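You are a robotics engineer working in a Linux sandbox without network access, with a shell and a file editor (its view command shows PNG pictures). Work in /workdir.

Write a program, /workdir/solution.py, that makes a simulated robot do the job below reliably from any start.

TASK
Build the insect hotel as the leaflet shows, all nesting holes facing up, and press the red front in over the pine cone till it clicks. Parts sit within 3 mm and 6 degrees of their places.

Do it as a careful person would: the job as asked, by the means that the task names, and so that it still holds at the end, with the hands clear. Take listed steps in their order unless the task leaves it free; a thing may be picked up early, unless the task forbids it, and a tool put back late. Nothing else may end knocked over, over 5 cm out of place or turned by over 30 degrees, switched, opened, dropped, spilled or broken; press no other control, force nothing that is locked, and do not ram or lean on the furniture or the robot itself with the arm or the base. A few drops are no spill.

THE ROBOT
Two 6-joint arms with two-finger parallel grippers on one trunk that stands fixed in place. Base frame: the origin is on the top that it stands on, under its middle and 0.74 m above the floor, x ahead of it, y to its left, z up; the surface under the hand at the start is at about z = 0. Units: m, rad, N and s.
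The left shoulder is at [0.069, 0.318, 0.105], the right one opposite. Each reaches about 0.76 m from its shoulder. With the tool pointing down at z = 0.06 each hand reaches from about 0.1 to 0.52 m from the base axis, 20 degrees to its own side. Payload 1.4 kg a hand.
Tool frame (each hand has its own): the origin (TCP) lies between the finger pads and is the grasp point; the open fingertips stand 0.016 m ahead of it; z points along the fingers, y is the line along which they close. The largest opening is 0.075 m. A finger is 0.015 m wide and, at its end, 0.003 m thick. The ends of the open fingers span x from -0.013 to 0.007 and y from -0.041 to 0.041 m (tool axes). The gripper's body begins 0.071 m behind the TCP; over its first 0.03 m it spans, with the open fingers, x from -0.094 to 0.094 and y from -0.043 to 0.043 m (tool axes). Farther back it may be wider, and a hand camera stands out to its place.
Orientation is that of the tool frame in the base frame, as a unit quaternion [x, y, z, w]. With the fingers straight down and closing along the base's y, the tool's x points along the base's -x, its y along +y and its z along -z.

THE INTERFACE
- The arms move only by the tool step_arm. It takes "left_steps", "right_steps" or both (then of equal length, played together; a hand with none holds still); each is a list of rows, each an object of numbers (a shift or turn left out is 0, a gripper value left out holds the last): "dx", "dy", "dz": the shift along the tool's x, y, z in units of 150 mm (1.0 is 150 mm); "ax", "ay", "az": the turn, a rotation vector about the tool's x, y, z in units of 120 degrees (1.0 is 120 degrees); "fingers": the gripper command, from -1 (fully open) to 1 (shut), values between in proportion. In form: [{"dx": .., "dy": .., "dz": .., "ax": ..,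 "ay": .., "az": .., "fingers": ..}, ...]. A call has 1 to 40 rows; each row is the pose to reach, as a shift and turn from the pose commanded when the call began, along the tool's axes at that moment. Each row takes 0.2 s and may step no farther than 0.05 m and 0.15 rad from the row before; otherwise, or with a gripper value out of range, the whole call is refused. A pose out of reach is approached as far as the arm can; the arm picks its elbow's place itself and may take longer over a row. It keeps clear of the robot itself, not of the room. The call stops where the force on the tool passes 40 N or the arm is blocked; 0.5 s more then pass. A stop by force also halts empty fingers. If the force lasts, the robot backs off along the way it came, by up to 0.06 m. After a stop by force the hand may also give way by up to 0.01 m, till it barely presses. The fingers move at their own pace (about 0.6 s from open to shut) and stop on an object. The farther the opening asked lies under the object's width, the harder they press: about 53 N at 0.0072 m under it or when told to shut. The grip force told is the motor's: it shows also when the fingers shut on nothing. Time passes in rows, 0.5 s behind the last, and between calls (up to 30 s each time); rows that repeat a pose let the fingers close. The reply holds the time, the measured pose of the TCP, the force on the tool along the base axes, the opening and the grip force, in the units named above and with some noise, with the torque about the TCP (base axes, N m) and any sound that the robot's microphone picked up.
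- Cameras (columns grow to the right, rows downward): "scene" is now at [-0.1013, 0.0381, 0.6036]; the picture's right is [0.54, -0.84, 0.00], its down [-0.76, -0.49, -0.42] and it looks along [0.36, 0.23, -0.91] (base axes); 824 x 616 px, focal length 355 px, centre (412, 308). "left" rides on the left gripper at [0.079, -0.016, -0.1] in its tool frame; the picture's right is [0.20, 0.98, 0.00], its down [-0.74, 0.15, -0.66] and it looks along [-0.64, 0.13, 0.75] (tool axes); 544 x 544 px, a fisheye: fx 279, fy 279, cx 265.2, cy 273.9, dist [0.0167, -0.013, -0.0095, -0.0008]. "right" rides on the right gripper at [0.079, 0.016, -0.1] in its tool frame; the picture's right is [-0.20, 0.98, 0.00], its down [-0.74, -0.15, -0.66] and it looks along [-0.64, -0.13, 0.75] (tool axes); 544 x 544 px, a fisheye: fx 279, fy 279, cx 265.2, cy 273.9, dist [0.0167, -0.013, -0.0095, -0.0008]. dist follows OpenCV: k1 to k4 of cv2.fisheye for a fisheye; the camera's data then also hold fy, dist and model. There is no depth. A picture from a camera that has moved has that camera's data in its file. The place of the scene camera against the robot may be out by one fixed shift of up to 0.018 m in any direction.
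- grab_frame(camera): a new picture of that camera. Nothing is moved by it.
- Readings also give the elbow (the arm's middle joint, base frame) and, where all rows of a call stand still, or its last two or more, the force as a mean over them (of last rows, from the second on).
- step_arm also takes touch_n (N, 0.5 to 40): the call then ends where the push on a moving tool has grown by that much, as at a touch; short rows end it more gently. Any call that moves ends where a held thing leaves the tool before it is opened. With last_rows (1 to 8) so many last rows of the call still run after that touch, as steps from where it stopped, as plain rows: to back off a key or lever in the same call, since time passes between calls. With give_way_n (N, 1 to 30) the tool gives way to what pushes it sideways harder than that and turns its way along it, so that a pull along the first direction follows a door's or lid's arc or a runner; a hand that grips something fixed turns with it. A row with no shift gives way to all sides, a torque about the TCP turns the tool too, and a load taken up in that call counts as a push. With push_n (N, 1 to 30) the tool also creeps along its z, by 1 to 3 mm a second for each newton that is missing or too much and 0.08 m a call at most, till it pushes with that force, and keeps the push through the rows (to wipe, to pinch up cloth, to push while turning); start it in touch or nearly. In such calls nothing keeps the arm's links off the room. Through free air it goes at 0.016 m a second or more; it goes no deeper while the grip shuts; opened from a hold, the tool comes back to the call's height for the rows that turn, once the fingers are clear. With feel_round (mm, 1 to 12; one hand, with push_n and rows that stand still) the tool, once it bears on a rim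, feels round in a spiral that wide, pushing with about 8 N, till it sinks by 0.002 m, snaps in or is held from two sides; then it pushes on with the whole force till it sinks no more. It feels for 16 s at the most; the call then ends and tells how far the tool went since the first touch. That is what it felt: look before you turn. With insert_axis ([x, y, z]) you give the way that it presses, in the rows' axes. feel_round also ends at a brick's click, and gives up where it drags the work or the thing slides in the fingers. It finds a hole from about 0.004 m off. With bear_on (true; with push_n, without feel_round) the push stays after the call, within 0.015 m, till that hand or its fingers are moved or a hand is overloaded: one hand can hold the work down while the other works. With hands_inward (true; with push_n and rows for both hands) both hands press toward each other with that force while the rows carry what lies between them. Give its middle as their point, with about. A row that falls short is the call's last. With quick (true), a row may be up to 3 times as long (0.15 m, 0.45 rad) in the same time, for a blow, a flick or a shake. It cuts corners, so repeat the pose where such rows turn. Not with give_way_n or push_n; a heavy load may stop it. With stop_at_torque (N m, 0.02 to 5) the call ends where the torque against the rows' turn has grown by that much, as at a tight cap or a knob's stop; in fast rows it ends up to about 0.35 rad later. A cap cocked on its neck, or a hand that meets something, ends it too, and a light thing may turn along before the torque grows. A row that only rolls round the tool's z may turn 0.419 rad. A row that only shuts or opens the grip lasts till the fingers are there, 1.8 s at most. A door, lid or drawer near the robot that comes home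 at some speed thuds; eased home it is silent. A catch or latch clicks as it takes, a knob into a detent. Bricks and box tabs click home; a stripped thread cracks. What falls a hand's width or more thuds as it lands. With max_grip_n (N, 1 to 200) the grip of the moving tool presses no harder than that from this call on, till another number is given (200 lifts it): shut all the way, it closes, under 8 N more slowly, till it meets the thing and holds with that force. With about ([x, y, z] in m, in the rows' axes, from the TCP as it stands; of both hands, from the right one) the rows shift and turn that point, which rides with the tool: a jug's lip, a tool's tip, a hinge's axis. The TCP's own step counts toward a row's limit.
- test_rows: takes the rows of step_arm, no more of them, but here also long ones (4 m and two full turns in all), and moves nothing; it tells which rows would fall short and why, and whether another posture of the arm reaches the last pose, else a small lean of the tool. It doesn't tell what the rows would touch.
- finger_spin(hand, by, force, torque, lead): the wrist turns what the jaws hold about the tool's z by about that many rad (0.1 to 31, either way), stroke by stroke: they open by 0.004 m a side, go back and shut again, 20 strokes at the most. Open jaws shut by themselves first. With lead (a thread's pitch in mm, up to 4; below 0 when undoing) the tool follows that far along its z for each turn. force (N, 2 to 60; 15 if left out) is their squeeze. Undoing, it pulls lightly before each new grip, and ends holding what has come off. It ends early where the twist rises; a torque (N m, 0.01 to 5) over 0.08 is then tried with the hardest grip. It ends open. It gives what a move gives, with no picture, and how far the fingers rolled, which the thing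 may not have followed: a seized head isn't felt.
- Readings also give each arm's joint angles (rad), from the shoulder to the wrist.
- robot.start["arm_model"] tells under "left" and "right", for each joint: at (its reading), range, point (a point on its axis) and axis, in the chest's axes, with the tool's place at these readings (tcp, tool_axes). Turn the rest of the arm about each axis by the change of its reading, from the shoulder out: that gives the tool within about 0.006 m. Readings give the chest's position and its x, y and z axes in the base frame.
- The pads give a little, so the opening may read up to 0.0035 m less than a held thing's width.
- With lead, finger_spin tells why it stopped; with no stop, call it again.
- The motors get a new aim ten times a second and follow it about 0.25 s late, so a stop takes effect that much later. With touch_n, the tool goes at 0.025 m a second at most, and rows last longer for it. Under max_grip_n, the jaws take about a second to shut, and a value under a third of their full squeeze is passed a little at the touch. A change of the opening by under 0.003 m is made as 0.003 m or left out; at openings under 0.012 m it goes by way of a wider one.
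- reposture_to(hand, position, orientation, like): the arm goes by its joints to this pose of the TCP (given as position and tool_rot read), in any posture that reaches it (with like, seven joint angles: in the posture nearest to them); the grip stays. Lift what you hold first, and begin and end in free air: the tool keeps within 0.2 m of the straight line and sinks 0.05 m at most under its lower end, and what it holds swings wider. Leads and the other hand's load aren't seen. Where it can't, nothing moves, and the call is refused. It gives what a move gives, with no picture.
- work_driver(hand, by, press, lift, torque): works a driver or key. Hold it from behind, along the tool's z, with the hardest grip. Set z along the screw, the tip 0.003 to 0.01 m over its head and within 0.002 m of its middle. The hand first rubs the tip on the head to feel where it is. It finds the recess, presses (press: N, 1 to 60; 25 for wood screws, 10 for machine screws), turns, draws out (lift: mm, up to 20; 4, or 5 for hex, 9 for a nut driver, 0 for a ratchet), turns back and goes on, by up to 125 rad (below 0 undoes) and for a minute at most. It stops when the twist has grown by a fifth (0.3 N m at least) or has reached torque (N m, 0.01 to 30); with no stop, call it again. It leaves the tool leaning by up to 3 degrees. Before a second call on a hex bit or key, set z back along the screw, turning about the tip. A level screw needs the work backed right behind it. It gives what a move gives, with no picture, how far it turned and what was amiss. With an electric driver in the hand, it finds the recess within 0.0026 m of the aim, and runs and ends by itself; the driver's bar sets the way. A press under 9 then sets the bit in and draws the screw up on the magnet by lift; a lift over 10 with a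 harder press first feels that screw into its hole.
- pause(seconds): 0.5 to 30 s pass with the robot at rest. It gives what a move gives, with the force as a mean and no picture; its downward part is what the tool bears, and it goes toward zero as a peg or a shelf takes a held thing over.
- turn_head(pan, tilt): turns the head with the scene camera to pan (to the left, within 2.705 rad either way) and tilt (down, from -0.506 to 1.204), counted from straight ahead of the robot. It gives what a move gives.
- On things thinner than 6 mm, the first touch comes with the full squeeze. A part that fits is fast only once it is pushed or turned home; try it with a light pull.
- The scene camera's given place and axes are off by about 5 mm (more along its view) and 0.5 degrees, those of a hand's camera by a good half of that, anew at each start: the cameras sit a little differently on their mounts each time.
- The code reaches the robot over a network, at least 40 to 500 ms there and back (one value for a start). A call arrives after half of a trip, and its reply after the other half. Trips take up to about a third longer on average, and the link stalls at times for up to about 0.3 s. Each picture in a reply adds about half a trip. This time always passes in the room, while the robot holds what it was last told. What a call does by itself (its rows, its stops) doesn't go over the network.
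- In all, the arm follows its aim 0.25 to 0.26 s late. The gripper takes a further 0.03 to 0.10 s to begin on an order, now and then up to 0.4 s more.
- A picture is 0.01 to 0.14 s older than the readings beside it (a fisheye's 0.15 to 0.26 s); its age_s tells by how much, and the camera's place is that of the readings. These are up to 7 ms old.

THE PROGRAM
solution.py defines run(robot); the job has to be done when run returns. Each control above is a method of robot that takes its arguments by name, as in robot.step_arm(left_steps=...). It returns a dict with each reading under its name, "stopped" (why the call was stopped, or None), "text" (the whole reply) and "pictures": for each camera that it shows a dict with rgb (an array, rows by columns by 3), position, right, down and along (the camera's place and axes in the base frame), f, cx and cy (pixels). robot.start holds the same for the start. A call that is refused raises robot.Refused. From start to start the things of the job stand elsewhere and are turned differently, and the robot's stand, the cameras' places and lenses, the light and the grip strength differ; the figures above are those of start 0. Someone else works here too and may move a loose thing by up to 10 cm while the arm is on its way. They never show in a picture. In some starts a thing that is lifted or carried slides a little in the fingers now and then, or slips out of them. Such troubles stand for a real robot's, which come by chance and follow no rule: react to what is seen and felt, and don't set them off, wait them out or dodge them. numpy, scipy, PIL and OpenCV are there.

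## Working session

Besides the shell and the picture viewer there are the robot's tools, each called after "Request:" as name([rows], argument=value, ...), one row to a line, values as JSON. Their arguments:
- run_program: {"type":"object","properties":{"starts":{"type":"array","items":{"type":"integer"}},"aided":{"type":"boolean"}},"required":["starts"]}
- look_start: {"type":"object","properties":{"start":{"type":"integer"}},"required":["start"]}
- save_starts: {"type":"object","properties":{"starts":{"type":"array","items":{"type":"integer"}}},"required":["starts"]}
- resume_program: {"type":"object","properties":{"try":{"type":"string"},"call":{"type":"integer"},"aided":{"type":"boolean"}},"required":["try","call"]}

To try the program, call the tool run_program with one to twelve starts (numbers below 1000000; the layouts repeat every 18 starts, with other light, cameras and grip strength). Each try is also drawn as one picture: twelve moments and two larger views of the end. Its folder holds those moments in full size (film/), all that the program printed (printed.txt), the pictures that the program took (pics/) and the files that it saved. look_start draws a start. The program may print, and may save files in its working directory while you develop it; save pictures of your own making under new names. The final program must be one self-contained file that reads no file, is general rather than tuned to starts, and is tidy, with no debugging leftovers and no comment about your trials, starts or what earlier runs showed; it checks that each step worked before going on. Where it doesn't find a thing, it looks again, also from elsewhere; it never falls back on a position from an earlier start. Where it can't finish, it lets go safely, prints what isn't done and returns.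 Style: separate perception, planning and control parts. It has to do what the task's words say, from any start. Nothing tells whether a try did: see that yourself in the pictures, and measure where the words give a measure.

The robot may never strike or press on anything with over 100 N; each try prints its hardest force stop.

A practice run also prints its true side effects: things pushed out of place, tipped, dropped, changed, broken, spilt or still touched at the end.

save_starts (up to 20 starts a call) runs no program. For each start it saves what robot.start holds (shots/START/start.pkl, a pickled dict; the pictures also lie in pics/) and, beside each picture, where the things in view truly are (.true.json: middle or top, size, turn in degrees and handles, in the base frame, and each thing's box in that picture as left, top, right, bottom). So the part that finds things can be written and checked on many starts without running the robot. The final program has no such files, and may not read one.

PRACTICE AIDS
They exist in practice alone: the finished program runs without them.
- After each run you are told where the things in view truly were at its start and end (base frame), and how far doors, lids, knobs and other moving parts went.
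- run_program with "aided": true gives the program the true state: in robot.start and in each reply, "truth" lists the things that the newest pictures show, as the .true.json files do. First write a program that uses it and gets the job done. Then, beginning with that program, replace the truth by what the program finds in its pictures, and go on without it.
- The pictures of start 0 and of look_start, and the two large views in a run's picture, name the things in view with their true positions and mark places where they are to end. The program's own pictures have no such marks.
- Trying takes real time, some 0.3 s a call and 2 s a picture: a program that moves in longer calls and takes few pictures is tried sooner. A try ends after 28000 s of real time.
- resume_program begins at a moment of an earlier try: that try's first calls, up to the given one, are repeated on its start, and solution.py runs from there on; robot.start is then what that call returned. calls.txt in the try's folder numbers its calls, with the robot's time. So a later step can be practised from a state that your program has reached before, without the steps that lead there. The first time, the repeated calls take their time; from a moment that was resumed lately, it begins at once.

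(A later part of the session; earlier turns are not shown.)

```bash
cd /workdir; cat src/b_kit.py
```

```text
# =============================================================================
# The shapes of the gripper and of the kit, in millimetres
# =============================================================================

SIDES = (1, -1)
FULL_OPENING = 75 * MM
PINCH = shift(-1 * MM, 0, 8 * MM)
FINGERTIPS = MM * np.array([(7.5, 0, 16), (-8, 0, 16)])


def finger_solids(opening, sections):
    """Both fingers from their cross-sections: (z, front x, back x, inner y, outer y)."""
    half = opening / 2 / MM
    return [Solid(MM * np.array([(x, side * (half + y), z) for z, front, back, inner, outer in pair
                                 for x in (front, back) for y in (inner, outer)]))
            for side in SIDES for pair in zip(sections, sections[1:])]


FINGER_LOOKS = [(12.5, 7.5, -8, 0, 1.9), (-13.8, 7.5, -27.9, 0.1, 6.4), (-48.5, 7.5, -54, 1.7, 20.6)]
FINGER_BULK = [(16, 7.5, -8, 0, 2.5), (-12, 7.5, -36, 0, 6.5), (-56, 7.5, -92, 0, 24)]
FINGER_RAIL = Shape([box((-100, 10), (-70, 70), (-90, -54))], spacing=1)
PALM = box((-97, 7), (-43, 43), (-100, -56))
CAMERA_BOX = Solid(MM * np.array([(x, y, z) for x, z in ((77, -100), (93, -84), (108, -98), (92, -115))
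                                  for y in (-38, 38)]))
CAMERA_BRACKET = box((-15, 92), (-20, 20), (-125, -105))
ARM_LINKS = [(joint, Shape([box(*sizes)], spacing=1)) for joint, sizes in (
    (1, ((-60, 35), (-48, 48), (-105, 35))), (2, ((-32, 32), (-45, 45), (-264, 35))),
    (3, ((-285, -150), (-56, 56), (-100, 35))), (3, ((-275, 35), (-42, 42), (-45, 35))),
    (4, ((-45, 105), (-38, 38), (-38, 74))))]
CAMERA_MAST = Shape([CAMERA_BOX, CAMERA_BRACKET], spacing=1)


@functools.lru_cache(maxsize=None)
def gripper_shape(opening):
    """What of the gripper stands in the way of its own camera."""
    return Shape(finger_solids(opening, FINGER_BULK) + [box((-100, 10), (-70, 70), (-200, -54))], spacing=1)


MAT_TOP, FLOOR, RIM, APEX, GABLE_BASE = 12, 20, 72, 158.1, 67
ROOF_WALL, DOVETAIL = 14.2, 74.2


def along_roof(side, from_apex, inward):
    """A point of the hotel's left (1) or right (-1) roof wall."""
    return APEX - (from_apex + inward) / 2 ** 0.5, side * (from_apex - inward) / 2 ** 0.5


def hotel_shape():
    """The frame. Its origin lies on the table under the middle of its box, x points to the gable."""
    walls, length, inner_apex = (FLOOR, RIM), (APEX - GABLE_BASE) * 2 ** 0.5, APEX - ROOF_WALL * 2 ** 0.5
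    solids = [prism([(-67, -91), (-67, 91), (67, 91), (67, -91), (APEX, 0)], MAT_TOP, FLOOR),
              prism([(126, inner_apex - 126), (126, 126 - inner_apex), (inner_apex, 0)], 13, 66),
              prism([(APEX, 0), (APEX + 6.4, 6.4), (APEX + 6.4, -6.4), (APEX + 12.8, 0)], MAT_TOP, 91.5)]
    for side in SIDES:
        solids += [box((59 * side, 67 * side), (-91, 91), walls), box((-59, 59), (83 * side, 91 * side), walls),
                   prism([(67, 40 * side), (67, (inner_apex - 67) * side), (inner_apex - 40, 40 * side)], 13, 66)]
        for half in SIDES:
            solids += [box((55 * side, 66 * side), (5 * half, 90 * half), walls),
                       box((5 * half, 66 * half), (79 * side, 90 * side), walls)]
        for outline in ([(7, 7), (ROOF_WALL, ROOF_WALL), (length - ROOF_WALL, ROOF_WALL), (length - 7, 7)],
                        [(0, 0), (7, 7), (DOVETAIL - 13.5, 7), (DOVETAIL - 10, 0)],
                        [(length, 0), (length - 7, 7), (DOVETAIL + 13.5, 7), (DOVETAIL + 10, 0)]):
            solids.append(prism([along_roof(side, *point) for point in outline], *walls))
    return Shape(solids)


def tray_shape():
    """The mat with the hotel's jig, the tube rack and the stands for the boards, in the jig's axes."""
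    solids = [box((-84, 195), (-400, 400), (0, MAT_TOP)), box((-78.5, -68.5), (-79, 79), (MAT_TOP, 24))]
    solids += [box(xs, (149, 371), (MAT_TOP, 19)) for xs in ((-71, -63), (-37, -3), (23, 31))]
    solids += [box((-70, 30), ys, (MAT_TOP, 19)) for ys in ((149, 157), (183, 217), (243, 277), (303, 337), (363, 371))]
    for side in SIDES:
        solids.append(box((-64, 15), (92.5 * side, 102.5 * side), (MAT_TOP, 24)))
        solids += [box(xs, (y + 5.3 * side, y + 15.3 * side), (MAT_TOP, 23))
                   for xs in ((53, 72), (138, 157)) for y in (-165, -225, -290, -355)]
    return Shape(solids, spacing=5 * MM)


HOTEL, TRAY = hotel_shape(), tray_shape()
HOTEL_IN_JIG = Shape(HOTEL.solids + TRAY.solids, spacing=4 * MM)
HOTEL_BULK = Shape([prism(HOTEL.solids[0].corners[::2, :2] / MM, 0, RIM)], spacing=1)
HOTEL_COLOUR, KEY_COLOUR, SCALES_COLOUR, ANY_PART = (29, 47, 0.22), (12, 50, 0.2), (-5, 30, 0.18), (-16, 190, 0.2)
WORK_AREA = np.array([(-0.2, 0.2), (-0.545, 0.5)])
BACKDROP = [box((244 + 0.42 * height, 600), (-700, 700), (0, height + 20)) for height in range(0, 330, 20)]

UPRIGHT, ON_ITS_SIDE, ON_ITS_FACE, UPSIDE_DOWN = np.eye(4), turn(1, np.pi / 2), turn(0, np.pi / 2), turn(0, np.pi)


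class Kind:
    """A sort of part. In its own axes z is up as it sits in the hotel.

    `colour` is a range of hue (degrees) and the least saturation, `turns` the number of its
    symmetries about z, `rests` the ways it can lie, the likely ones first. Each of its `grips` is a closing axis,
    the width across it, the point to pinch, a cost and the number of turns of the hand; the tool may
    come from any side. It is carried with a light `squeeze`, so that it isn't flung if it slips.
    `clarity` is the share of its outline that a picture should confirm.
    """

    def __init__(self, name, shape, colour, turns, rests, grips, weight=0.3, squeeze=10, clarity=0.65, scaly=False,
                 first_pitch=0, marks=None, marked_face=(0, 0, 1), lookalikes=(UPRIGHT, UPSIDE_DOWN)):
        self.name, self.shape, self.colour, self.rests, self.squeeze = name, shape, colour, rests, squeeze
        self.weight, self.clarity, self.round = weight, clarity, turns > 2
        self.symmetries = turn(2, np.arange(turns) * 2 * np.pi / turns)
        self.bottom, self.top = shape.corners[:, 2].min(), shape.corners[:, 2].max()
        points = np.random.default_rng(0).uniform(shape.corners.min(axis=0), shape.corners.max(axis=0), (4000, 3))
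        points = points[shape.distance(points) < -2.2 * MM]
        self.inside = points[spread_out(points, 0, 30)]
        self.scaly, self.marks = scaly, marks and [MM * np.array(points) for points in marks]
        self.marked_face, self.lookalikes = marked_face, np.array(lookalikes)
        pitches = np.arange(first_pitch, 360, 10) * DEG
        closing = {0: turn(2, np.pi / 2), 1: np.eye(4), 2: turn(0, np.pi / 2)}
        grasps = [(make_pose(MM * np.array(point)) @ closing[axis] @ turn(2, yaw) @ turn(1, np.pi - pitch) @ inverse(PINCH),
                   width * MM, cost)
                  for axis, width, point, cost, yaws in grips
                  for yaw in np.arange(yaws) * 2 * np.pi / yaws for pitch in pitches]
        points = np.vstack([shape.points, points[:800]])
        grasps = [grasp for grasp in grasps if self._fits_the_hand(points, *grasp[:2])]
        self.grasps, self.widths, self.grasp_costs = (np.array(column) for column in zip(*grasps))
        behind_the_pads = [(20 * MM * side, 0, -5 * MM) for side in SIDES]
        self.at_thin_edge = (self.widths < 9 * MM) & (shape.distance(apply(self.grasps, behind_the_pads)) > 0).all(axis=1)

    def period(self, rest):
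        """The turn about the vertical after which the part, resting so, has the same outline."""
        return 2 * np.pi / len(self.symmetries) if abs(rest[2, 2]) > 0.5 else np.pi * (1 if len(self.shape.solids) == 1 else 2)

    def mismatch(self, poses, reference):
        """Roughly how far the part's outline in these poses lies from that in the reference pose."""
        distance, angle = gap(poses, reference)
        return distance + self.shape.radius * angle

    def _fits_the_hand(self, points, grasp, width):
        points = apply(inverse(grasp), points)
        off_axis = (grasp @ PINCH)[0, 3]
        if self.round and off_axis > MM and grasp[0, 2] > -0.6:
            return False
        return (min(solid.distance(points).min() for solid in (PALM, CAMERA_BOX)) > 8 * MM
                and gripper_shape(round(width + 2 * MM, 3)).distance(points).min() > 0)


def block_shape(xs, ys, holes):
    return Shape([box((-xs / 2, xs / 2), (-ys / 2, ys / 2), (-34, 34))], holes)


def divider_kind(name, length, notch):
    """A divider with its notch in the upper (1) or the lower (-1) half."""
    solids = [box((-length / 2, length / 2), (-4.7, 4.7), (-26 * notch, 0))]
    solids += [box((5 * side, length / 2 * side), (-4.7, 4.7), (0, 26 * notch)) for side in SIDES]
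    grips = [(1, 9.4, (x, 0, 10), abs(x) / 60, 1) for x in ((-20, 20, -42, 42) if notch > 0 else (0, -55, 55))]
    grips += [(2, 52, (x * side, 7, 0), x / 20, 2) for x in (20, length / 2 - 14) for side in SIDES]
    return Kind(name, Shape(solids), (24, 48, 0.17), 2, [UPRIGHT, ON_ITS_FACE, ON_ITS_SIDE], grips, squeeze=14)


def front_shape():
    slots = [(-20, -40, 40), (-9, 13, 34.8), (-9, -34.8, -13), (16.8, -10.8, 10.8)]
    return Shape([prism([(-29, -70), (-29, 70), (41, 0)], -2, 2), prism([(-21, -51), (-21, 51), (30, 0)], -4.7, 0),
                  turned_body([(8, 2), (8, 18)], sides=16)] + [box((x - 1.8, x + 1.8), ys, (0, 2.05)) for x, *ys in slots])


def board_shape():
    return Shape([box((-72.5, 72.5), (-4.3, 4.3), (-39.5, 39.5)),
                  prism([(-9.75, -4.3), (9.75, -4.3), (-13.25, -11.3), (13.25, -11.3)], -31.5, 20)])


BLOCK_HOLES = [(x * side, -5.5 * side, 34, radius) for side in SIDES
               for x, radius in ((-17, 2.6), (-4, 3.6), (8, 2.1), (18, 1.7))]
BRICK_HOLES = [(11.6 * (i - 1.5), 11.6 * (j - 2.5), 34, 2.75) for i in range(4) for j in range(6)]

TUBE = Kind("bamboo tube", Shape([turned_body([(11.8, -34), (11.8, 34)])], [(0, 0, 34, 6.8)]),
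            (39, 64, 0.27), 24, [UPRIGHT, ON_ITS_SIDE],
            [(1, 24, (0, 0, 28), 0, 1)] + [(1, 24, (x, 0, 23 * end), x * x / 60, 2) for x in (4, 7) for end in SIDES]
            + [(2, 68, (2, 0, 0), 2, 2)], squeeze=8,
            marks=[[(radius * np.cos(a), radius * np.sin(a), 34) for a in np.arange(12) * 30 * DEG] for radius in (2, 9)])
BLOCK = Kind("drilled block", block_shape(49, 24, BLOCK_HOLES), (21, 36, 0.27), 2, [UPRIGHT, ON_ITS_SIDE, ON_ITS_FACE],
             [(0, 49, (0, 0, 28), 0, 1), (1, 24, (0, 0, 28), 0, 1)] + [(0, 49, (0, 4, z), 0.3, 2) for z in (22, -22)]
             + [(1, 24, (12 * side, 0, z), 0.4, 1) for side in SIDES for z in (22, -18)] + [(2, 68, (0, 4, 0), 1, 2)],
             marks=[[hole[:3] for hole in BLOCK_HOLES if hole[3] > 2.5], [(x, 0, 34) for x in (-21, -11, 11, 21)]])
BRICK = Kind("nesting brick", block_shape(49, 73, BRICK_HOLES), (10, 23, 0.3), 2, [UPRIGHT, ON_ITS_SIDE, ON_ITS_FACE],
             [(0, 49, (0, 0, 27), 0, 1), (0, 49, (0, 0, 14), 0.3, 1), (2, 68, (0, 0, 0), 1, 2)]
             + [(0, 49, (0, 16 * side, 16), 0.4, 1) for side in SIDES],
             marks=[[hole[:3] for hole in BRICK_HOLES], [(11.6 * i, 11.6 * j, 34) for i in range(-1, 2) for j in range(-2, 3)]],
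             lookalikes=turn(0, np.arange(4) * np.pi / 2), weight=3.2, squeeze=30)
BUNDLE = Kind("reed bundle", Shape([turned_body([(23.5, -34), (23.5, 34)])]), (35, 58, 0.25), 24,
              [UPRIGHT, ON_ITS_SIDE], [(1, 47.5, (0, 0, 27), 0, 1), (1, 47.5, (0, 0, -15), 0.3, 1)], clarity=0.43)
CONE = Kind("pine cone",
            Shape([turned_body([(10, -20.5), (19.3, -14), (21, -4), (18.3, 6), (13.3, 15), (7.7, 20.5)], sides=16)]),
            (10, 38, 0.18), 24, [UPRIGHT, turn(1, 73 * DEG), turn(1, 113 * DEG)], [(1, 41, (0, 0, 0), 0, 1)],
            scaly=True, first_pitch=5)
SHORT_DIVIDER, LONG_DIVIDER = divider_kind("short divider", 117, 1), divider_kind("long divider", 165, -1)
FRONT = Kind("red front", front_shape(), (-16, 9, 0.4), 1, [UPRIGHT], [(1, 16, (0, 0, 15), 0, 12)])
BOARD = Kind("roof board", board_shape(), (80, 185, 0.2), 1,
             [UPRIGHT, ON_ITS_FACE, inverse(ON_ITS_FACE), ON_ITS_SIDE, inverse(ON_ITS_SIDE), UPSIDE_DOWN],
             [(1, 8.6, (x, 0, z), abs(x) / 80, 2) for x, z in ((0, 34), (-35, 28), (35, 28))]
             + [(1, 8.6, (x * side, 0, z), 4, 2) for x, z in ((65, 0), (35, -32)) for side in SIDES]
             + [(0, 26.5, (0, -16, -3), 1, 2), (2, 51.5, (0, -14, -5.75), 1, 2)], squeeze=14, clarity=0.45,
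             marks=[[(x, -4.3, 27) for x in (-6, -2, 2, 6)], [(5 * side, -11.3, z) for side in SIDES for z in (-8, 2, 12)]],
             marked_face=(0, -1, 0), lookalikes=(UPRIGHT, turn(2, np.pi), turn(1, np.pi), UPSIDE_DOWN))
KINDS = [FRONT, BOARD, BRICK, LONG_DIVIDER, SHORT_DIVIDER, BUNDLE, TUBE, BLOCK, CONE]


class Seat:
    """A part's place in the hotel and the way into it.

    The fits are tighter than the arm is exact, so each way in leads a corner of the part (`lead`,
    in the part's axes) into the opening and then slides it along walls or neighbours, against which
    the soft arm gives way. A step of `way` is that corner's shift in x and y, its height over the
    rim, and the part's lean toward x and y and its turn, in degrees. The part ends `depth` under
    the rim; where the fingers find no room it may be let go up to `drop` higher. It may be off by
    `slack` as long as it lacks the neighbours that will push it into place. `hand` is the tool's
    orientation where only one lets the fingers in.
    """

    def __init__(self, kind, x, y, way, lead=None, yaw=0, depth=RIM - FLOOR, drop=0, slack=4.5, hand=None):
        self.kind, self.depth, self.drop, self.slack, self.hand = kind, depth * MM, drop * MM, slack * MM, hand
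        self.lead = make_pose(MM * np.array(lead)) if lead else shift(z=kind.bottom)
        self.pose = level_pose(x * MM, y * MM, (RIM - depth) * MM - self.lead[2, 3], yaw * DEG)
        self.way = np.array([self.step(*step) for step in way])
        self.above = shift(z=20 * MM) @ self.way[0]
        self.home = self.step(way[-1][0] / 2, way[-1][1] / 2, -depth)

    def step(self, x, y, height, lean_x=0, lean_y=0, yaw=0):
        change = [x * MM, y * MM, height * MM + self.depth, -lean_y * DEG, lean_x * DEG, yaw * DEG]
        return self.pose @ nudged(self.lead, change) @ inverse(self.lead)


def divider_seat(kind, length, yaw):
    """One end, turned so that an edge leads, slides along the wall into its groove. Then the other end seeks its own."""
    way = [(9, -4, 4, -7, 0, 10), (9, -4, -5, -7, 0, 10), (-2, -4, -5, -7, 0, 10), (-2, 7, -5, -7, 0, 10),
           (-7, 2, -5, -7, 0, 6), (-7, -3, -5, -6), (-6, 0, -5, 1), (-6, 0, -5, 1, 0, 3.5), (-6, 0, -5, 1, 0, -3.5),
           (-5, 0, -7, 1), (-3, 3 if yaw else -3, -16)]
    return Seat(kind, 0, 0, way, (-length / 2, 0, -26), yaw)


def corner_tube_seat(far, left):
    way = [(-3 * far, -19 * left, 5), (-3 * far, -19 * left, -12), (2 * far, -14 * left, -12),
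           (3 * far, 4 * left, -14)]
    return Seat(TUBE, -29.85 + 12.55 * far, 41.85 + 24.75 * left, way, drop=20)


def block_seat(place):
    """Each block but the first comes in along the one before it, with its lower edge against it."""
    aside, lean = (-5, 3) if place else (5, 0)
    way = [(4, 5, 4, -11, lean), (4, aside, 4, -11, lean), (4, aside, -5, -11, lean), (-7, aside, -5, -11, lean),
           (-5, aside, -15, 0, lean), (-2, -4, -15)]
    return Seat(BLOCK, -29.85, -66.6 + 24.5 * place, way, (-24.5, 0, -34), drop=20)


def board_seat(side):
    """The board finds the roof wall and the ridge post, then its key slides over into the groove."""
    eave = -side
    way = [(4 * eave, 6, 3.5), (-5 * eave, -5, 3.5), (-4 * eave, -5, -4.5, 8 * eave), (10 * eave, -6, -4.5, 8 * eave),
           (9 * eave, -7, -5, 6 * eave, 0, 1.5), (9 * eave, -7, -6, 6 * eave, 0, -1.5), (6 * eave, -5, -9), (0, -3, -16)]
    return Seat(BOARD, *along_roof(side, DOVETAIL, -4.5), way, (13 * eave, -11, -31.5), -90 + 45 * side)


SEATS = [
    divider_seat(SHORT_DIVIDER, 117, 0),
    divider_seat(LONG_DIVIDER, 165, 90),
    *[corner_tube_seat(far, left) for left in SIDES for far in SIDES],
    Seat(TUBE, -42.4, 41.85, [(12.5, 0, 5), (12.5, 0, -12), (-4, 0, -14)], drop=20),
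    Seat(TUBE, -17.3, 41.85, [(13, 0, 5), (-5, 0, 5), (-4, 0, -12), (3, 0, -14)], drop=20),
    *[block_seat(place) for place in range(3)],
    Seat(BRICK, 29.85, 41.85,
         [(4, -4, 4, -12, 9), (4, -4, -6, -12, 9), (-8, 4, -6, -12, 9), (-5, 8, -6, -12, 9), (-7, 7, -8, -3, 2), (-4, 4, -16)],
         (-24.5, 36.5, -34), drop=20),
    Seat(BUNDLE, 29.85, -29.4, [(6, -5, 4, -15), (6, -5, -8, -15), (-4, -5, -8, -15), (-5, -5, -16), (0, 5, -16)],
         (-23.5, 0, -34), drop=20),
    Seat(TUBE, 17.3, -66.6, [(3, -6, 5), (3, 3, 5), (3, 3, -12), (-4, -4, -14)], drop=20),
    Seat(TUBE, 42.4, -66.6, [(6, -6, 5), (5, 6, 5), (-5, 4, 5), (-5, 3, -12), (-4, -4, -13), (3, -4, -14)], drop=20),
    Seat(CONE, 96, 0, [(0, 0, 5), (0, 0, -14)], drop=13, slack=3.5, hand=turn(1, 155 * DEG)),
    Seat(FRONT, 96.3, 0, [(-5, 0, 4, 10), (-5, 0, -4, 10), (6, 4, -4, 10), (7, -4, -4, 10), (7, 0, -4, 8),
                          (7, 0, -4, 2, 0, 1.5), (7, 0, -4, -1, 0, -1.5), (4, 0, -5)], (41, 0, -2), depth=3.3),
    board_seat(1),
    board_seat(-1),
]
```

```bash
cd /workdir; cat src/f1_workshop.py
```

```text
# =============================================================================
# The job
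# =============================================================================

class Workshop:
    """The robot at its table: moves the arms through free air and keeps the scene up to date."""

    def __init__(self, robot):
        self.robot = robot
        self.arms = [Arm(robot, hand) for hand in HANDS]
        self.scene = self.scene_camera = None
        self.table_colours = {}

    def other(self, arm):
        return self.arms[arm is self.arms[0]]

    def obstacles(self, arm, without=None):
        """What stands in this arm's way while the other one is parked."""
        other = self.other(arm)
        frames = other.model.frames(other.rest)
        parked = [apply(frames[joint], shape.corners) for joint, shape in [*ARM_LINKS, (-1, gripper_shape(FULL_OPENING))]]
        return Obstacles(self.scene.bodies(without) + parked)

    def travel(self, arm, posture, opening=None):
        """Takes the arm to a posture through free air, after the other one has made room."""
        if posture is not arm.rest:
            self.park(self.other(arm))
        arm.confirm_aim()
        if not arm.swing(Router(arm, self.obstacles(arm, arm.held)).route(arm.angles, posture), opening):
            raise Mishap(f"the {arm.hand} arm was stopped on its way")

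    def park(self, arm):
        if np.abs(arm.angles - arm.rest).max() > 0.1:
            self.travel(arm, arm.rest)

    def stand_back(self):
        for arm in self.arms * 2 if self.scene else ():
            with contextlib.suppress(Mishap, self.robot.Refused):
                self.park(arm)

    def get_ready(self):
        """Clears the view, finds the hotel and measures both arms against it. Returns the views taken."""
        for arm in self.arms:
            arm.swing([arm.aim - [0, 0.3, 0, 0, 0, 0], arm.rest], FULL_OPENING)
            arm.confirm_aim()
        for pan in (None, 0.0, 0.6, -0.6):
            if pan is not None:
                self.robot.turn_head(pan=pan, tilt=1.05)
            hotel = find_hotel(View(self.robot.grab_frame(camera="scene")["pictures"]["scene"]))
            if hotel is not None:
                break
        else:
            raise Mishap("the hotel's frame isn't to be seen")
        self.scene = Scene(hotel)
        log("hotel", hotel)  # dev
        views = [view for arm in self.arms for view in self.calibrate(arm)]
        self.scene.robot = make_pose(np.mean([arm.model.errors[:3] for arm in self.arms], axis=0) * [1, 1, 0])
        return views

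    def calibrate(self, arm):
        middle = apply(self.scene.hotel, [0.02, 0, 0.05])
        postures, eyes = viewpoints(arm, middle, (0.19, 0.27), self.obstacles(arm))
        chosen = spread_out(postures * [2, 1, 1, 1, 1.5, 0.7], np.argmax(eyes[:, 2] - 0.1 * np.abs(postures[:, 4:]).sum(axis=1)), 8)
        views = []
        for index in chosen[:1] + sorted(chosen[1:], key=lambda index: postures[index, 5]):
            self.travel(arm, postures[index])
            views.append(self.hand_view(arm))
            self.take_bearings(arm, views[-1], HOTEL_IN_JIG if arm.model.sightings else HOTEL, self.scene.hotel)
        if len(arm.model.sightings) < 4:
            raise Mishap(f"the {arm.hand} hand's camera doesn't find the hotel")
        arm.model.mount = find_mount(views[:4], arm.opening, arm.model.mount)
        arm.model.solve()
        log("mount", arm.model.mount, arm.model.errors * 1e3)  # dev
        for view in views:
            view.pose = arm.model.camera(view.angles)
        return views

    def take_bearings(self, arm, view, shape, pose):
        """Lets the arm's calibration learn from where a shape of known pose shows in the view."""
        prior = carried(view.certainty, view.pose, pose)
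        others = self.scene.shapes()[shape is not TRAY:]
        if len(arm.model.sightings) < 8:
            fit = search(shape, pose, [view], prior, others)
        else:
            fit = Fit(shape, pose, [view], prior, 12, others)
        log("bearings", arm.hand, fit.support, fit.count, difference(pose @ inverse(fit.pose) @ arm.tool, arm.tool) * 1e3)  # dev
        if fit.support > (0.4 if shape is TRAY else 0.55) and fit.count > 60:
            arm.model.learn(view.angles, pose @ inverse(fit.pose) @ view.pose, carried(fit.information, pose, view.pose))
            view.pose = arm.model.camera(view.angles)

    def hand_view(self, arm):
        view = View(arm.picture())
        view.angles = arm.angles
        view.pose, view.certainty = arm.model.camera(view.angles), arm.model.certainty(view.angles)
        return self._prepared(view, arm.hand)

    def scene_view(self):
        """A view from the scene camera. The first one, with the arms parked, tells where that camera truly is."""
        view = self._prepared(View(self.robot.grab_frame(camera="scene")["pictures"]["scene"]), "scene")
        if self.scene_camera is None:
            fit = search(HOTEL_IN_JIG, self.scene.jig, [view], spread(12 * MM, 0.01), tries=3)
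            self.scene_camera = self.scene.jig @ inverse(fit.pose) @ view.pose
        view.pose = self.scene_camera
        return view

    def _prepared(self, view, camera):
        view.blockers = [blocker for arm in self.arms for blocker in arm_blockers(arm, camera)]
        points = apply(self.scene.jig, grid((-0.2, 0.2), (-0.55, 0.55), 0.015))
        colours = table_colours(view, points[self.scene.off_the_mat(points) > 0.025])
        colours = self.table_colours[camera] = np.vstack([colours, self.table_colours.get(camera, view.white)])[:2000]
        view.white = white_of(colours)
        keep_view(view, camera)  # dev
        return view


class Lookout:
    """Looks for the parts and keeps the scene up to date."""

    def __init__(self, shop):
        self.shop, self.scene = shop, shop.scene
        self.last_seen, self.alarms = [], []

    def look_at(self, point, merit, distances=(0.22, 0.3), sights=AHEAD):
        """A list with the view of a point from the eye that has the most merit, or an empty one."""
        options = []
        for arm in self.shop.arms:
            postures, eyes = viewpoints(arm, point, distances, self.shop.obstacles(arm), sights)
            merits = merit(eyes) - 0.05 * np.abs(postures[:, 4:]).sum(axis=1) - 0.02 * np.abs(postures - arm.angles).max(axis=1)
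            options += [(merits[index], arm, postures[index]) for index in np.argsort(-merits)[:2]]
        for _, arm, posture in sorted(options, key=lambda option: -option[0]):
            with contextlib.suppress(Mishap):
                self.shop.travel(arm, posture)
                view = self.shop.hand_view(arm)
                self.shop.take_bearings(arm, view, TRAY, self.scene.jig)
                return [view]
        return []

    def look_anew(self, point, views):
        """Adds a view of the point from a side that the other views don't have."""
        sides = [unit(view.eye - point) for view in views
                 if np.linalg.norm(view.eye - point) < 0.35 and view.shows(point[None], self.scene.shapes()[:1]).all()]

        def novelty(eyes):
            sights = unit(eyes - point)
            return sights[:, 2] + 1.5 * np.min([np.linalg.norm(sights - side, axis=1) for side in sides] or 0, axis=0)

        views += self.look_at(point, novelty)

    def survey(self, views=()):
        """Looks for the missing parts: where they were last seen, all over the table, and at what seems doubtful."""
        for arm in self.shop.arms:
            self.shop.park(arm)
        views = [*views, self.shop.scene_view()]
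        table = list(apply(self.scene.jig, [(x, y, 0.03) for y in (-0.45, -0.22, 0.22, 0.45) for x in (-0.12, 0.12)]))
        between = list(apply(self.scene.jig, [(0, 0.36, 0.03), (0.1, 0.33, 0.03), (-0.17, 0, 0.03), (0, -0.33, 0.03)]))
        doubtful = []
        for places in (self.last_seen * 3, doubtful, table, doubtful, between, doubtful):
            if places and any(map(self.scene.missing, KINDS)):
                for place in places:
                    self.look_anew(place, views)
                finder = Finder(self.scene, views)
                doubtful[:] = [place for kind in KINDS if self.scene.missing(kind) for place in finder.find(kind)[:2] * 2]
                log("survey", len(views), "missing", [kind.name for kind in KINDS if self.scene.missing(kind)])  # dev
        for kind, place in self.scene.lost_at.items():
            if self.scene.missing(kind) and HOTEL_BULK.distance(apply(inverse(self.scene.hotel), place)) < 0.07:
                for x in (-0.03, 0.03, 0.09):
                    self.look_anew(apply(self.scene.hotel, [x, 0, 0.09]), views)
                Finder(self.scene, views).find_in_the_hotel(kind)
        self.last_seen = []
        for thing in self.scene.loose():
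            if thing.kind.marks and not thing.ends_known:
                thing.turn_right_way_round(views, self.scene)
            log("  thing", thing.kind.name, thing.pose, thing.ends_known)  # dev

    def find_ends(self, thing):
        """Looks at a part from several sides until it is clear where its holes, key or tip are. Tells whether it is."""
        kind, others, views = thing.kind, self.scene.shapes(thing), []
        if kind is CONE:
            for _ in range(2 if thing.pose[2, 2] > 0.9 else 4):
                self.look_anew(thing.position, views)
            thing.pose, thing.ends_known = fit_cone(self.scene, thing.position, views, others).pose if views else thing.pose, True
            log("ends", kind.name, thing.pose, true_state(thing))  # dev
            return True
        obstacles, poses = Obstacles(self.scene.bodies(thing)), thing.pose @ kind.lookalikes

        def frontal(eyes):
            spots, normals = apply(poses, kind.marks[1].mean(axis=0)[None])[:, 0], poses[:, :3, :3] @ kind.marked_face
            sights = unit(eyes[:, None] - spots)
            lines = spots[:, None] + sights[:, :, None] * np.arange(0.01, 0.15, 0.004)[:, None]
            slants = (np.sum(sights * normals, axis=2) * (obstacles.headroom(lines, 1) > 0)).max(axis=1, initial=0)
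            clearness = slants * 0.5 / np.linalg.norm(eyes - thing.position, axis=1)
            return slants + clearness - 0.5 * sum(np.linalg.norm(eyes - view.eye, axis=1) < 0.05 for view in views)

        for lead in [1.0] * (len(poses) + 1) + [0.3]:
            views += self.look_at(thing.position, frontal, (0.18, 0.32), AHEAD + BESIDE_THE_FINGERS)
            poses = thing.turn_right_way_round(views, self.scene, lead)
            log("ends", kind.name, thing.pose, len(poses))  # dev
            if thing.ends_known:
                return True
        return False

    def forget(self, thing):
        log("forget", thing.kind.name, thing.pose)  # dev
        self.scene.things.remove(thing)
        self.scene.lost_at[thing.kind] = np.append(thing.position[:2], 0.03)
        self.last_seen.append(self.scene.lost_at[thing.kind])

    def notice_moves(self, view, seen):
        """Forgets the loose parts that this view doesn't show in their places, unless they were found there again before."""
        for thing in self.scene.loose():
            if thing is seen or sum(np.linalg.norm(thing.position - place) < 8 * MM for place in self.alarms) > 1:
                continue
            tints = tints_within(thing.kind, thing.pose, [view], self.scene.shapes(thing))
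            near = view.fisheye is None or np.linalg.norm(view.eye - thing.position) < 0.3
            if near and len(tints) > 15 and has_colour(tints, ANY_PART).mean() < 0.45:
                self.alarms.append(thing.position)
                self.forget(thing)

    def look_closely(self, arm, thing):
        """Measures a part on the table from the hand that hovers over it."""
        view, kind, others = self.shop.hand_view(arm), thing.kind, self.scene.shapes(thing)
        edged, lean = [view.for_edges_of(kind)], 0.003 if kind.scaly else 0.015
        fit = Fit(kind.shape, thing.pose, edged, spread((3 * MM, 3 * MM, lean / 15), (lean, lean, 0.04)), 6, others)
        if fit.support < 0.6:
            fit = search(kind.shape, thing.pose, edged, spread((6 * MM, 6 * MM, lean / 15), (lean, lean, 0.1)), others, 3, 1500)
        solid = has_colour(tints_within(kind, fit.pose, [view], others), ANY_PART)
        log("closely", kind.name, fit.pose, fit.support, solid.mean(), difference(fit.pose, thing.pose) * 1e3, view.n)  # dev
        if fit.support > 0.45 and len(solid) and solid.mean() > (0.25 if fit.support > 0.7 else 0.65):
            thing.pose = fit.pose
        else:
            self.forget(thing)
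        self.notice_moves(view, thing)
        self.notice_moves(self.shop.scene_view(), thing)
        if self.last_seen:
            raise Mishap("a part isn't where it was")

    def look_in_hand(self, arm, view):
        """Measures how the part sits between the fingers, unless its outline is too ragged. Tells whether all is well."""
        kind, tool = arm.held.kind, arm.tool
        if kind.scaly:
            return True
        pose = tool @ arm.grip

        def play(slide, sink, swing):
            return carried(spread((slide, 0.6 * MM, sink), (0.012, swing, 0.012), tool), tool @ PINCH, pose)

        unmoved = Fit(kind.shape, pose, [view], play(0.5 * MM, 0.3 * MM, 0.008), 6)
        fit = Fit(kind.shape, pose, [view], play(2 * MM, 0.8 * MM, 0.05), 6)
        if gap(fit.pose, pose)[1] > 0.045 and fit.support < unmoved.support + 0.06:
            fit = unmoved
        for prior, lead in ((play(5 * MM, 4 * MM, 0.2), 0.05), (play(8 * MM, 6 * MM, 0.6), 0.15)):
            if fit.support < kind.clarity:
                wider = search(kind.shape, pose, [view], prior)
                fit = wider if wider.support > fit.support + lead else fit
        log("in hand", fit.support, fit.count, difference(inverse(tool) @ fit.pose, arm.grip) * 1e3, view.n)  # dev
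        if fit.support > 0.4:
            arm.grip = inverse(tool) @ fit.pose
        arm.held.pose = tool @ arm.grip
        log("   ", true_state(arm.held))  # dev
        return fit.support > 0.4

    def look_at_hotel(self, view):
        """The hotel's pose as a hand finds it from where it is. It is loose in its jig, so the scene follows it."""
        hotel, others = self.scene.hotel, self.scene.shapes()[1:]
        doubt = np.linalg.inv(carried(view.certainty, view.pose, hotel))
        slide = np.diag([2 * MM, MM, 0, 0, 0, 0.01]) ** 2
        fit = Fit(HOTEL, hotel, [view], np.linalg.inv(doubt + slide), 6, others)
        if fit.support < 0.6:
            fit = search(HOTEL, hotel, [view], np.linalg.inv(doubt + 25 * slide), others)
        log("hotel", fit.support, fit.count, difference(fit.pose, self.scene.jig) * 1e3, view.n)  # dev
        if fit.support < 0.4:
            raise Mishap("the hotel isn't where it was")
        self.scene.move_hotel(level_pose(*fit.pose[:2, 3], 0, yaw_of(fit.pose)))
        return fit.pose

    def look_into_hotel(self, thing, views):
        """The pose of a part that was put in, or None if it isn't there. While it seems amiss, more views are added."""
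        kind = thing.kind
        for more in (False, True, True):
            if more:
                self.look_anew(apply(thing.pose, [0, 0, kind.top]), views)
            with contextlib.suppress(Mishap):
                found = self.look_at_hotel(views[-1])
                views[-1].in_hotel = inverse(found) @ views[-1].pose
            placed = [copy.copy(view) for view in views if view.in_hotel is not None]
            for view in placed:
                view.pose = self.scene.hotel @ view.in_hotel
            edged, wanted, others = [view.for_edges_of(kind) for view in placed], thing.pose, self.scene.shapes(thing)
            lean = 0.005 if kind.scaly else 0.03
            fit = Fit(kind.shape, wanted, edged, spread((2 * MM, 2 * MM, lean / 15), lean), 6, others)
            if fit.support < 0.55 and edged:
                wider = search(kind.shape, wanted, edged, spread((5 * MM, 5 * MM, lean / 6), 3 * lean), others)
                fit = wider if wider.support > fit.support + 0.1 else fit
            log("SEATED", kind.name, fit.support, difference(fit.pose, wanted) * 1e3, true_state(thing), views[-1].n)  # dev
            holes = shows_marks(kind, fit.pose, placed, others) if kind.shape.on_hole.any() else 1
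            log("  holes", holes)  # dev
            if fit.support > (0.45 if kind.scaly else 0.55) and holes >= 1 and self.scene.sits_well(thing, fit.pose):
                break
        if fit.support > 0.35:
            return fit.pose @ (UPSIDE_DOWN if holes <= -1 else UPRIGHT)
        is_in_shadow = kind.scaly and placed and looks_scaly(tints_within(kind, wanted, placed, others)).sum() > 4
        return wanted if is_in_shadow else None

    def misplaced_parts(self):
        """A last look at the hotel: those of its visible parts that don't sit well."""
        views = []
        self.look_anew(apply(self.scene.hotel, [0.02, 0, 0.07]), views)
        hidden = (CONE, SHORT_DIVIDER, LONG_DIVIDER)
        things = [thing for thing in self.scene.things if views and thing.seat and thing.kind not in hidden]
        poses = [self.look_into_hotel(thing, views) for thing in things]
        return [thing for thing, pose in zip(things, poses) if pose is None or not self.scene.sits_well(thing, pose)]
```

```bash
cd /workdir; cat src/e_control.py; cat dev/cone14.py; cat dev/x9.py; cat dev/hooks.py; cat dev/build.sh
```

```text
# =============================================================================
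# Control
# =============================================================================

class Arm:
    """One arm: its readings, its moves and what it holds (`held`, at the pose `grip` in the tool's axes).

    `setbacks` are tool poses at which something went wrong for it.
    """

    STIFFNESS = np.array([80.0, 80.0, 80.0, 10.0, 10.0, 10.0])
    FRICTION = np.array([3.0, 4.5, 4.0, 4.0, 4.5, 4.0]) / 1000

    def __init__(self, robot, hand):
        self.robot, self.hand, self.reply = robot, hand, robot.start
        self.kinematics = Kinematics(hand, robot.start)
        self.model = Calibration(self.kinematics, inverse(self.reading) @ View(self.picture()).pose)
        self.rest = np.array([1.3 if hand == "left" else -1.3, -0.1, 0, -0.15, 0, 0])
        self.aim, self.aim_is_known = self.angles, False
        self.trim, self.drag = np.zeros(6), np.zeros(6)
        self.held = self.grip = None
        self.span, self.sounds, self.setbacks = 0.0, "", []

    @property
    def reading(self):
        return make_pose(self.reply[self.hand + "_position"],
                         Rotation.from_quat(self.reply[self.hand + "_tool_rot"]).as_matrix())

    @property
    def angles(self):
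        return self.kinematics.angles(self.reading)

    @property
    def tool(self):
        return self.model.tool(self.angles)

    @property
    def opening(self):
        return self.reply[self.hand + "_width"]

    def has_heard_a_click(self):
        return "snap" in self.sounds or "click" in self.sounds

    def has_lost_its_load(self):
        if self.reply["stopped"]:
            self.reply = self.robot.pause(seconds=1.0)
        return self.opening < self.span - 4.5 * MM

    def picture(self):
        return self.robot.grab_frame(camera=self.hand)["pictures"][self.hand]

    def _play(self, postures, opening=None, **options):
        """Commands one posture a row. Tells whether the robot went through all of them."""
        postures = np.clip(postures, self.kinematics.limits[0] + 0.01, self.kinematics.limits[1] - 0.01)
        for first in range(0, len(postures), 40):
            part = postures[first:first + 40]
            changes = difference(inverse(self.kinematics.tool(self.aim)) @ self.kinematics.tool(part), np.eye(4))
            rows = [dict(zip(("dx", "dy", "dz", "ax", "ay", "az"), row))
                    for row in (changes / np.repeat([0.15, 120 * DEG], 3)).tolist()]
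            if opening is not None:
                rows[0]["fingers"] = float(np.clip(1 - 2 * opening / FULL_OPENING, -1, 1))
            self.reply = self.robot.step_arm(**{self.hand + "_steps": rows}, **options)
            self.aim = part[-1]
            self.sounds += str(self.reply.get("heard") or "")
            trace_call(self, len(rows))  # dev
            if self.reply["stopped"] or any("out of reach" in key for key in self.reply):
                self.aim, self.aim_is_known, self.drag = self.angles, False, np.zeros(6)
                return False
        return True

    def confirm_aim(self):
        """After a stop the commanded pose is only roughly known: sets it anew. For free air only."""
        if not self.aim_is_known:
            pose = self.kinematics.tool(self.aim)
            with contextlib.suppress(self.robot.Refused):
                self.reply = self.robot.reposture_to(
                    hand=self.hand, position=pose[:3, 3].tolist(), like=self.reply[self.hand + "_joint angles"],
                    orientation=Rotation.from_matrix(pose[:3, :3]).as_quat().tolist())
                self.aim_is_known = True

    def exertion(self, angles, point, force):
        """How far beyond these angles the soft joints must be commanded to exert the force at the point."""
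        return self.kinematics.torques(angles, point, force) / self.STIFFNESS

    def _sag(self, angles):
        if not self.held:
            return np.zeros(6)
        return self.exertion(angles, (self.kinematics.tool(angles) @ self.grip)[:3, 3], [0, 0, self.held.kind.weight])

    def swing(self, postures, opening=None):
        """Goes from posture to posture, easing in and out at each; briskly if the hand is empty."""
        self.trim, self.drag = np.zeros(6), np.zeros(6)
        rows = [self.aim]
        for posture in postures:
            start, end = rows[-1], posture + self._sag(posture)
            tools = self.kinematics.tool(np.linspace(start, end, 21))
            distance, angle = gap(tools[1:], tools[:-1])
            count = 2 + int(20 * np.pi / 2 * max(distance.max() / (0.024 if self.held else 0.045), angle.max() / 0.14))
            rows += [start + (end - start) * (1 - np.cos(np.pi * (row + 1) / count)) / 2 for row in range(count)]
        return self._play(np.array(rows[1:] + rows[-1:]), opening)

    def glide(self, tools, pace=3 * MM, opening=None):
        """Takes the tool slowly along straight lines through these true poses, by `pace` a row.

        Each joint is commanded ahead by as much as its friction holds it back.
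        """
        postures = [self.aim - self.trim - self._sag(self.aim) - self.FRICTION * self.drag]
        for tool in tools:
            if self.kinematics.margin(self.model.angles(tool)) < -0.02:
                raise Mishap("a pose is out of reach")
            start = self.model.tool(postures[-1])
            distance, angle = gap(tool, start)
            count = 1 + int(max(distance, 0.08 * angle) / pace)
            postures += list(self.model.angles(nudged(start, np.outer(np.arange(1, count + 1) / count, difference(tool, start)))))
        rows = []
        for before, posture in zip(postures, postures[1:]):
            self.drag = np.clip(self.drag + (posture - before) / 0.003, -1, 1)
            rows.append(posture + self.trim + self._sag(posture) + self.FRICTION * self.drag)
        return self._play(np.array(rows + rows[-1:]), opening)

    def settle(self, tool, point, tolerance=2 * MM):
        """Corrects the command until a point (in the tool's axes) is within tolerance of where this pose puts it."""
        wanted = self.model.angles(tool)
        for _ in range(3):
            if np.linalg.norm(apply(self.tool, point) - apply(tool, point)) < tolerance:
                return
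            correction = np.clip(0.6 * (wanted - self.angles), -0.02, 0.02)
            self.trim = self.trim + correction
            self._play(np.array([self.aim + correction] * 2))

    def relax(self):
        """Commands the arm to where it is, so that it presses on nothing."""
        self.swing([self.angles])

    def open(self, opening):
        self._play(np.array([self.aim] * 3), opening)

    def shut(self, squeeze=200):
        self._play(np.array([self.aim] * 4), 0.0, max_grip_n=squeeze)
        self.span = self.opening

    def bear_down(self, angles, point, forces):
        """From these angles pushes the point (in the tool's axes) with each force in turn, without leaning the tool."""
        point = apply(self.kinematics.tool(angles), point)
        rows = [self.aim]
        for force in forces:
            end = angles + self.exertion(angles, point, force)
            rows += list(np.linspace(rows[-1], end, 2 + int(np.abs(end - rows[-1]).max() / 0.025))[1:])
        return self._play(np.array(rows[1:] + rows[-1:]))
__name__='x'
exec(open('/workdir/dev/cone10.py').read())
D=[]
for d,c in cycles():
    vs=[]
    for r in c['top']:
        v=load_view(d+'/views/%03d.pkl'%r['view']); f=Fit(HOTEL,r['hotel'],[v],spread((3*MM,3*MM,2*MM),.01),12); v.pose=inverse(f.pose)@v.pose; v.blockers=[]; vs.append(v)
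    D.append((d[-3:],vs,apply(inverse(r['hotel'])@r['jig'],r['true'])[:2]-[.096,0]))
def est(v,rings,blur,at=(.096,0)):
    a=np.arange(36)*10*DEG; tang=np.column_stack([-np.sin(a),np.cos(a),0*a])
    pts=np.vstack([np.column_stack([r*np.cos(a),r*np.sin(a),z+0*a])*MM for r,z in rings]); tang=np.vstack([tang]*len(rings))
    places=grid((-.009,.009),(-.02,.02),.0003)+[*at,.0405]; px=v.project(places[:,None]+pts)
    x,y=unit(v.project(places[len(places)//2]+pts+MM*tang)-v.project(places[len(places)//2]+pts)).T
    s=np.sum(sample(v.edge_map(blur),px)*np.column_stack([y*y-x*x,-2*x*y]),axis=2).mean(1)
    return places[s.argmax(),:2]-[.096,0],s.max()
prof=lambda r:(r,np.interp(r,[7.7,13.3,18.3,21],[20.5,15,6,-4]))
for name,rings in (('3',[prof(3.1)]),('3-6',[prof(r) for r in(3,4,5,6)]),('3-12',[prof(r) for r in range(3,13)]),('3-18',[prof(r) for r in range(3,19)]),('3,3,3-15',[prof(r) for r in [3.1]*4+list(range(4,16))])):
  for blur in (.5,1.):
    E=np.array([[np.append(*est(v,rings,blur)) for v in vs] for _,vs,t in D]); T=np.array([t for *_,t in D])
    e=(E[:,:,:2]-T[:,None])*1e3; print(name,blur,'bias',e.mean((0,1)),'sd',e.std((0,1)),'max %.1f'%np.abs(e).max(),'pair sd',(e[:,0]-e[:,1]).std(0)/1.41,'score %.2f..%.2f'%(E[...,2].min(),E[...,2].max()),'empty %.2f'%max(est(v,rings,blur,(-.03,.04))[1] for _,vs,t in D for v in vs))
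for (s,vs,t),x in zip(D,E): print(s,t*1e3,x[0,:2]*1e3,x[1,:2]*1e3,x[:,2])

_TABLE=_START%18 in (0,5,7,8)
PICK={s:([15] if _TABLE else [0,1,4,5,8,9,10,15]) for s in range(1000)}
_MOCK='mock' in os.getcwd()
def _true(shop,arm):
    for cam in (arm.hand,'scene'):
        T=[t for t in shop.robot.grab_frame(camera=cam).get('truth') or [] if t['name']=='pine cone']
        if T: return np.array(T[0]['centre'])-[_OFF[0]-.105,_OFF[1]+.02,0],T[0]['tilt']
    return np.full(3,np.nan),0
def _note(tag,**k):
    with open('cone.txt','a') as f: print(repr(dict(tag=tag,call=_S['calls'],**{a:np.array(b).tolist() for a,b in k.items()})),file=f)
_pick=Builder.pick
def _series(self,leg):
    if leg.thing.kind is not CONE or not _TABLE: return _pick(self,leg)
    arm,th,sc=leg.arm,leg.thing,self.scene; rng=np.random.default_rng(_START)
    tool,hover=self.approach(leg); p,t=_true(self.shop,arm); off=th.position-apply(sc.jig,p) if np.isfinite(p).all() else 0; home=th.position.copy()
    fwd=unit(tool[:3,2]*[1,1,0]); R=np.array([fwd,np.cross([0,0,1],fwd),[0,0,1]]); n=2 if _MOCK else 44
    for k in range(n+(2 if _MOCK else 14)):
        g=np.zeros(3) if k<n else np.array([-(k-n+2)*.5,0,0] if _START%2 else [-(k-n+2)*.35,0,(k-n+2)*.35])*MM
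        here=(apply(sc.jig,p)+off-home)*[1,1,0] if np.isfinite(p).all() else np.zeros(3)
        grasp=shift(*here+g@R)@tool
        arm.glide([shift(z=10*MM)@grasp,grasp],5*MM); before=arm.tool; arm.shut(10); shut=arm.tool; w=arm.opening
        h=(1,3,6,10,14)[k%5] if k<n else 2; wide=(8,4,16)[k%3] if k<n else 8
        if w<.034: _note('fail',k=k,g=g,w=w,before=R@difference(before,grasp)[:3],shut=R@difference(shut,grasp)[:3]); break
        back=shift(*-here)@shut
        arm.glide([shift(z=(h+8)*MM)@back,shift(z=h*MM)@back],4*MM); a,ta=_true(self.shop,arm); t0=arm.tool
        arm.open(arm.opening+wide*MM); b,tb=_true(self.shop,arm)
        _note('drop',k=k,g=g,w=w,h=a[2]-p[2],wide=wide,move=R@(b-a),ta=ta,tb=tb,before=R@difference(before,grasp)[:3],shut=R@difference(shut,grasp)[:3],hand=R@difference(arm.tool,t0)[:3]); p=b
        if tb>20: break
        if wide<16: arm.open(.056)
    arm.open(.06); arm.glide([hover],6*MM); raise robot_done()
class robot_done(Exception): pass
Builder.pick=_series
_build=Builder.build
def _b(self):
    with contextlib.suppress(robot_done): _build(self)
Builder.build=_b
_lead=Builder.lead_in
def _li(self,arm,seat,hotel,holding):
    if seat.kind is not CONE: return _lead(self,arm,seat,hotel,holding)
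    at=lambda h,pitch:hotel@shift(z=h*MM)@seat.pose@turn(1,(25-pitch)*DEG)@holding
    arm.glide([at(57,25)],4*MM); arm.settle(at(57,25),PINCH[:3,3])
    for pitch in (25,29,33,21):
        arm.glide([at(30,pitch),at(20,pitch)],3*MM)
        for h in (16,13,10,8,6,4,2,0,-2):
            arm.glide([at(h,pitch)],2*MM); e=difference(arm.tool@arm.grip,at(h,pitch)@arm.grip)
            log('PROBE',pitch,h,e*1e3,arm.reply[arm.hand+'_wrist_force'],'cam %.1f'%(apply(arm.tool,MM*np.array([93,0,-84.]))[2]*1e3))
            if np.linalg.norm(e[:3])>5.5*MM or abs(e[4])>.04: break
        log('PROBE true',_true(self.shop,arm)[0]*1e3,arm.tool@arm.grip); self.shop.hand_view(arm); arm.glide([at(30,pitch)],3*MM)
    log('PROBE grip',apply(arm.grip,[0,0,-.004])*1e3)
    arm.glide([at(20,25),at(8,25)],3*MM); log('PROBE last',_true(self.shop,arm)[0]*1e3,arm.tool@arm.grip); return True
Builder.lead_in=_li
Lookout.misplaced_parts=lambda self:[]
if _MOCK: cone_axis=lambda *a:(0,0,1)

import pickle,time,os,traceback,sys
_T0=time.time(); _S=dict(calls=0,views=[],truth={},last=None,n=0)
def _fmt(a):
    if isinstance(a,np.ndarray) and a.shape==(4,4):
        z=a[:3,2]; return '<%.1f %.1f %.1f yaw%.1f lean%.1f,%.1f%s>'%(*(a[:3,3]*1e3),np.degrees(yaw_of(a)),*np.degrees(np.arcsin(np.clip(z[:2],-1,1))),'' if z[2]>.3 else ' LYING' if z[2]>-.3 else ' DOWN')
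    if isinstance(a,np.ndarray): return '['+' '.join(('%.1f' if abs(a).max(initial=0)>3.2 else '%.2f')%x for x in a.ravel())+']'
    return '%.3g'%a if isinstance(a,(float,np.floating)) else str(a)
def log(*a):
    with open('log.txt','a') as f: print('%4d %4.0f'%(_S['calls'],time.time()-_T0),*map(_fmt,a),file=f)
def trace_call(arm,n):
    r=arm.reply; x=[f'{k}: {v}' for k,v in r.items() if v and not k.startswith(('left_','right_','left joints','right joints','chest','head','time','text','truth','pictures','stops so far','stopped in'))]
    if x: log('  !',arm.hand,n,*x)
def keep_view(view,cam):
    view.n=_S['n']; _S['n']+=1; view.cam=cam; view.truth=_S['last'].get('truth'); view.call=_S['calls']; _S['views'].append(view); flush_views(18 if view.n<19 else 1)
def flush_views(keep=0):
    os.makedirs('views',exist_ok=True)
    while len(_S['views'])>keep:
        v=_S['views'].pop(0); d=dict(v.__dict__); d['blockers']=[([s.corners for s in b[0].solids],b[1],b[2]) for b in v.blockers]; d['rgb']=cv2.imencode('.png',v.rgb)[1]; pickle.dump(d,open('views/%03d.pkl'%v.n,'wb'))
class _Rec:
    def __init__(s,r): s.r=r; s.start=r.start; s.Refused=r.Refused
    def __getattr__(s,n):
        def f(**k):
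            _S['calls']+=1; r=getattr(s.r,n)(**k); _S['last']=r; return r
        return f
_run=run
def run(robot):
    try: _run(_Rec(robot))
    except BaseException: log(traceback.format_exc()); raise
    finally:
        import resource; flush_views(); log('end cpu',time.process_time(),'MB',resource.getrusage(0).ru_maxrss//1024)
_START=int(os.getcwd().split('start')[-1]) if 'start' in os.getcwd() else 0
_OFF={0:(.35,.25),1:(.4,.2),7:(.4,.2),13:(.4,.2),4:(.4,.1),8:(.4,.1),11:(.4,.1),12:(.4,.1),16:(.4,-.05),10:(.4,-.1),6:(.4,-.2)}.get(_START%18,(.4,0))
PICK={}
def chosen_seats(shop):
    _S['shop']=shop; e=shop.scene.empty_seats; shop.scene.empty_seats=lambda:[s for s in e() if SEATS.index(s) in PICK.get(_START,range(99))]
def true_state(thing):
    T=_S['last'].get('truth') or []; sc=_S['shop'].scene; k=thing.kind
    H=shift(_OFF[0]-.105,_OFF[1]+.02); mid=(k.shape.corners.min(0)+k.shape.corners.max(0))/2
    p=apply(H@inverse(sc.jig)@thing.pose,mid); c=[t for t in T if t['name']==k.name or k is FRONT and t['name']=='gable front']
    if not c: return ''
    b=min(c,key=lambda t:np.linalg.norm(t['centre']-p)); h=[t for t in T if t['name']=='insect hotel case']
    return 'TRUE-believed %s tilt %s %s'%(_fmt((b['centre']-p)*1e3),b['tilt'],h and (_fmt((h[0]['centre']-H[:3,3])*1e3),h[0].get('turn',h[0].get('yaw'))))
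def STEPWISE(seat): return False
#!/bin/bash
# build.sh [final]
cd /workdir
if [ "$1" = final ]; then cat src/*.py | grep -v '# dev$' > solution.py; else cat src/*.py dev/hooks.py $1 > solution.py; fi
python -c "compile(open('solution.py').read(),'solution.py','exec')"
```

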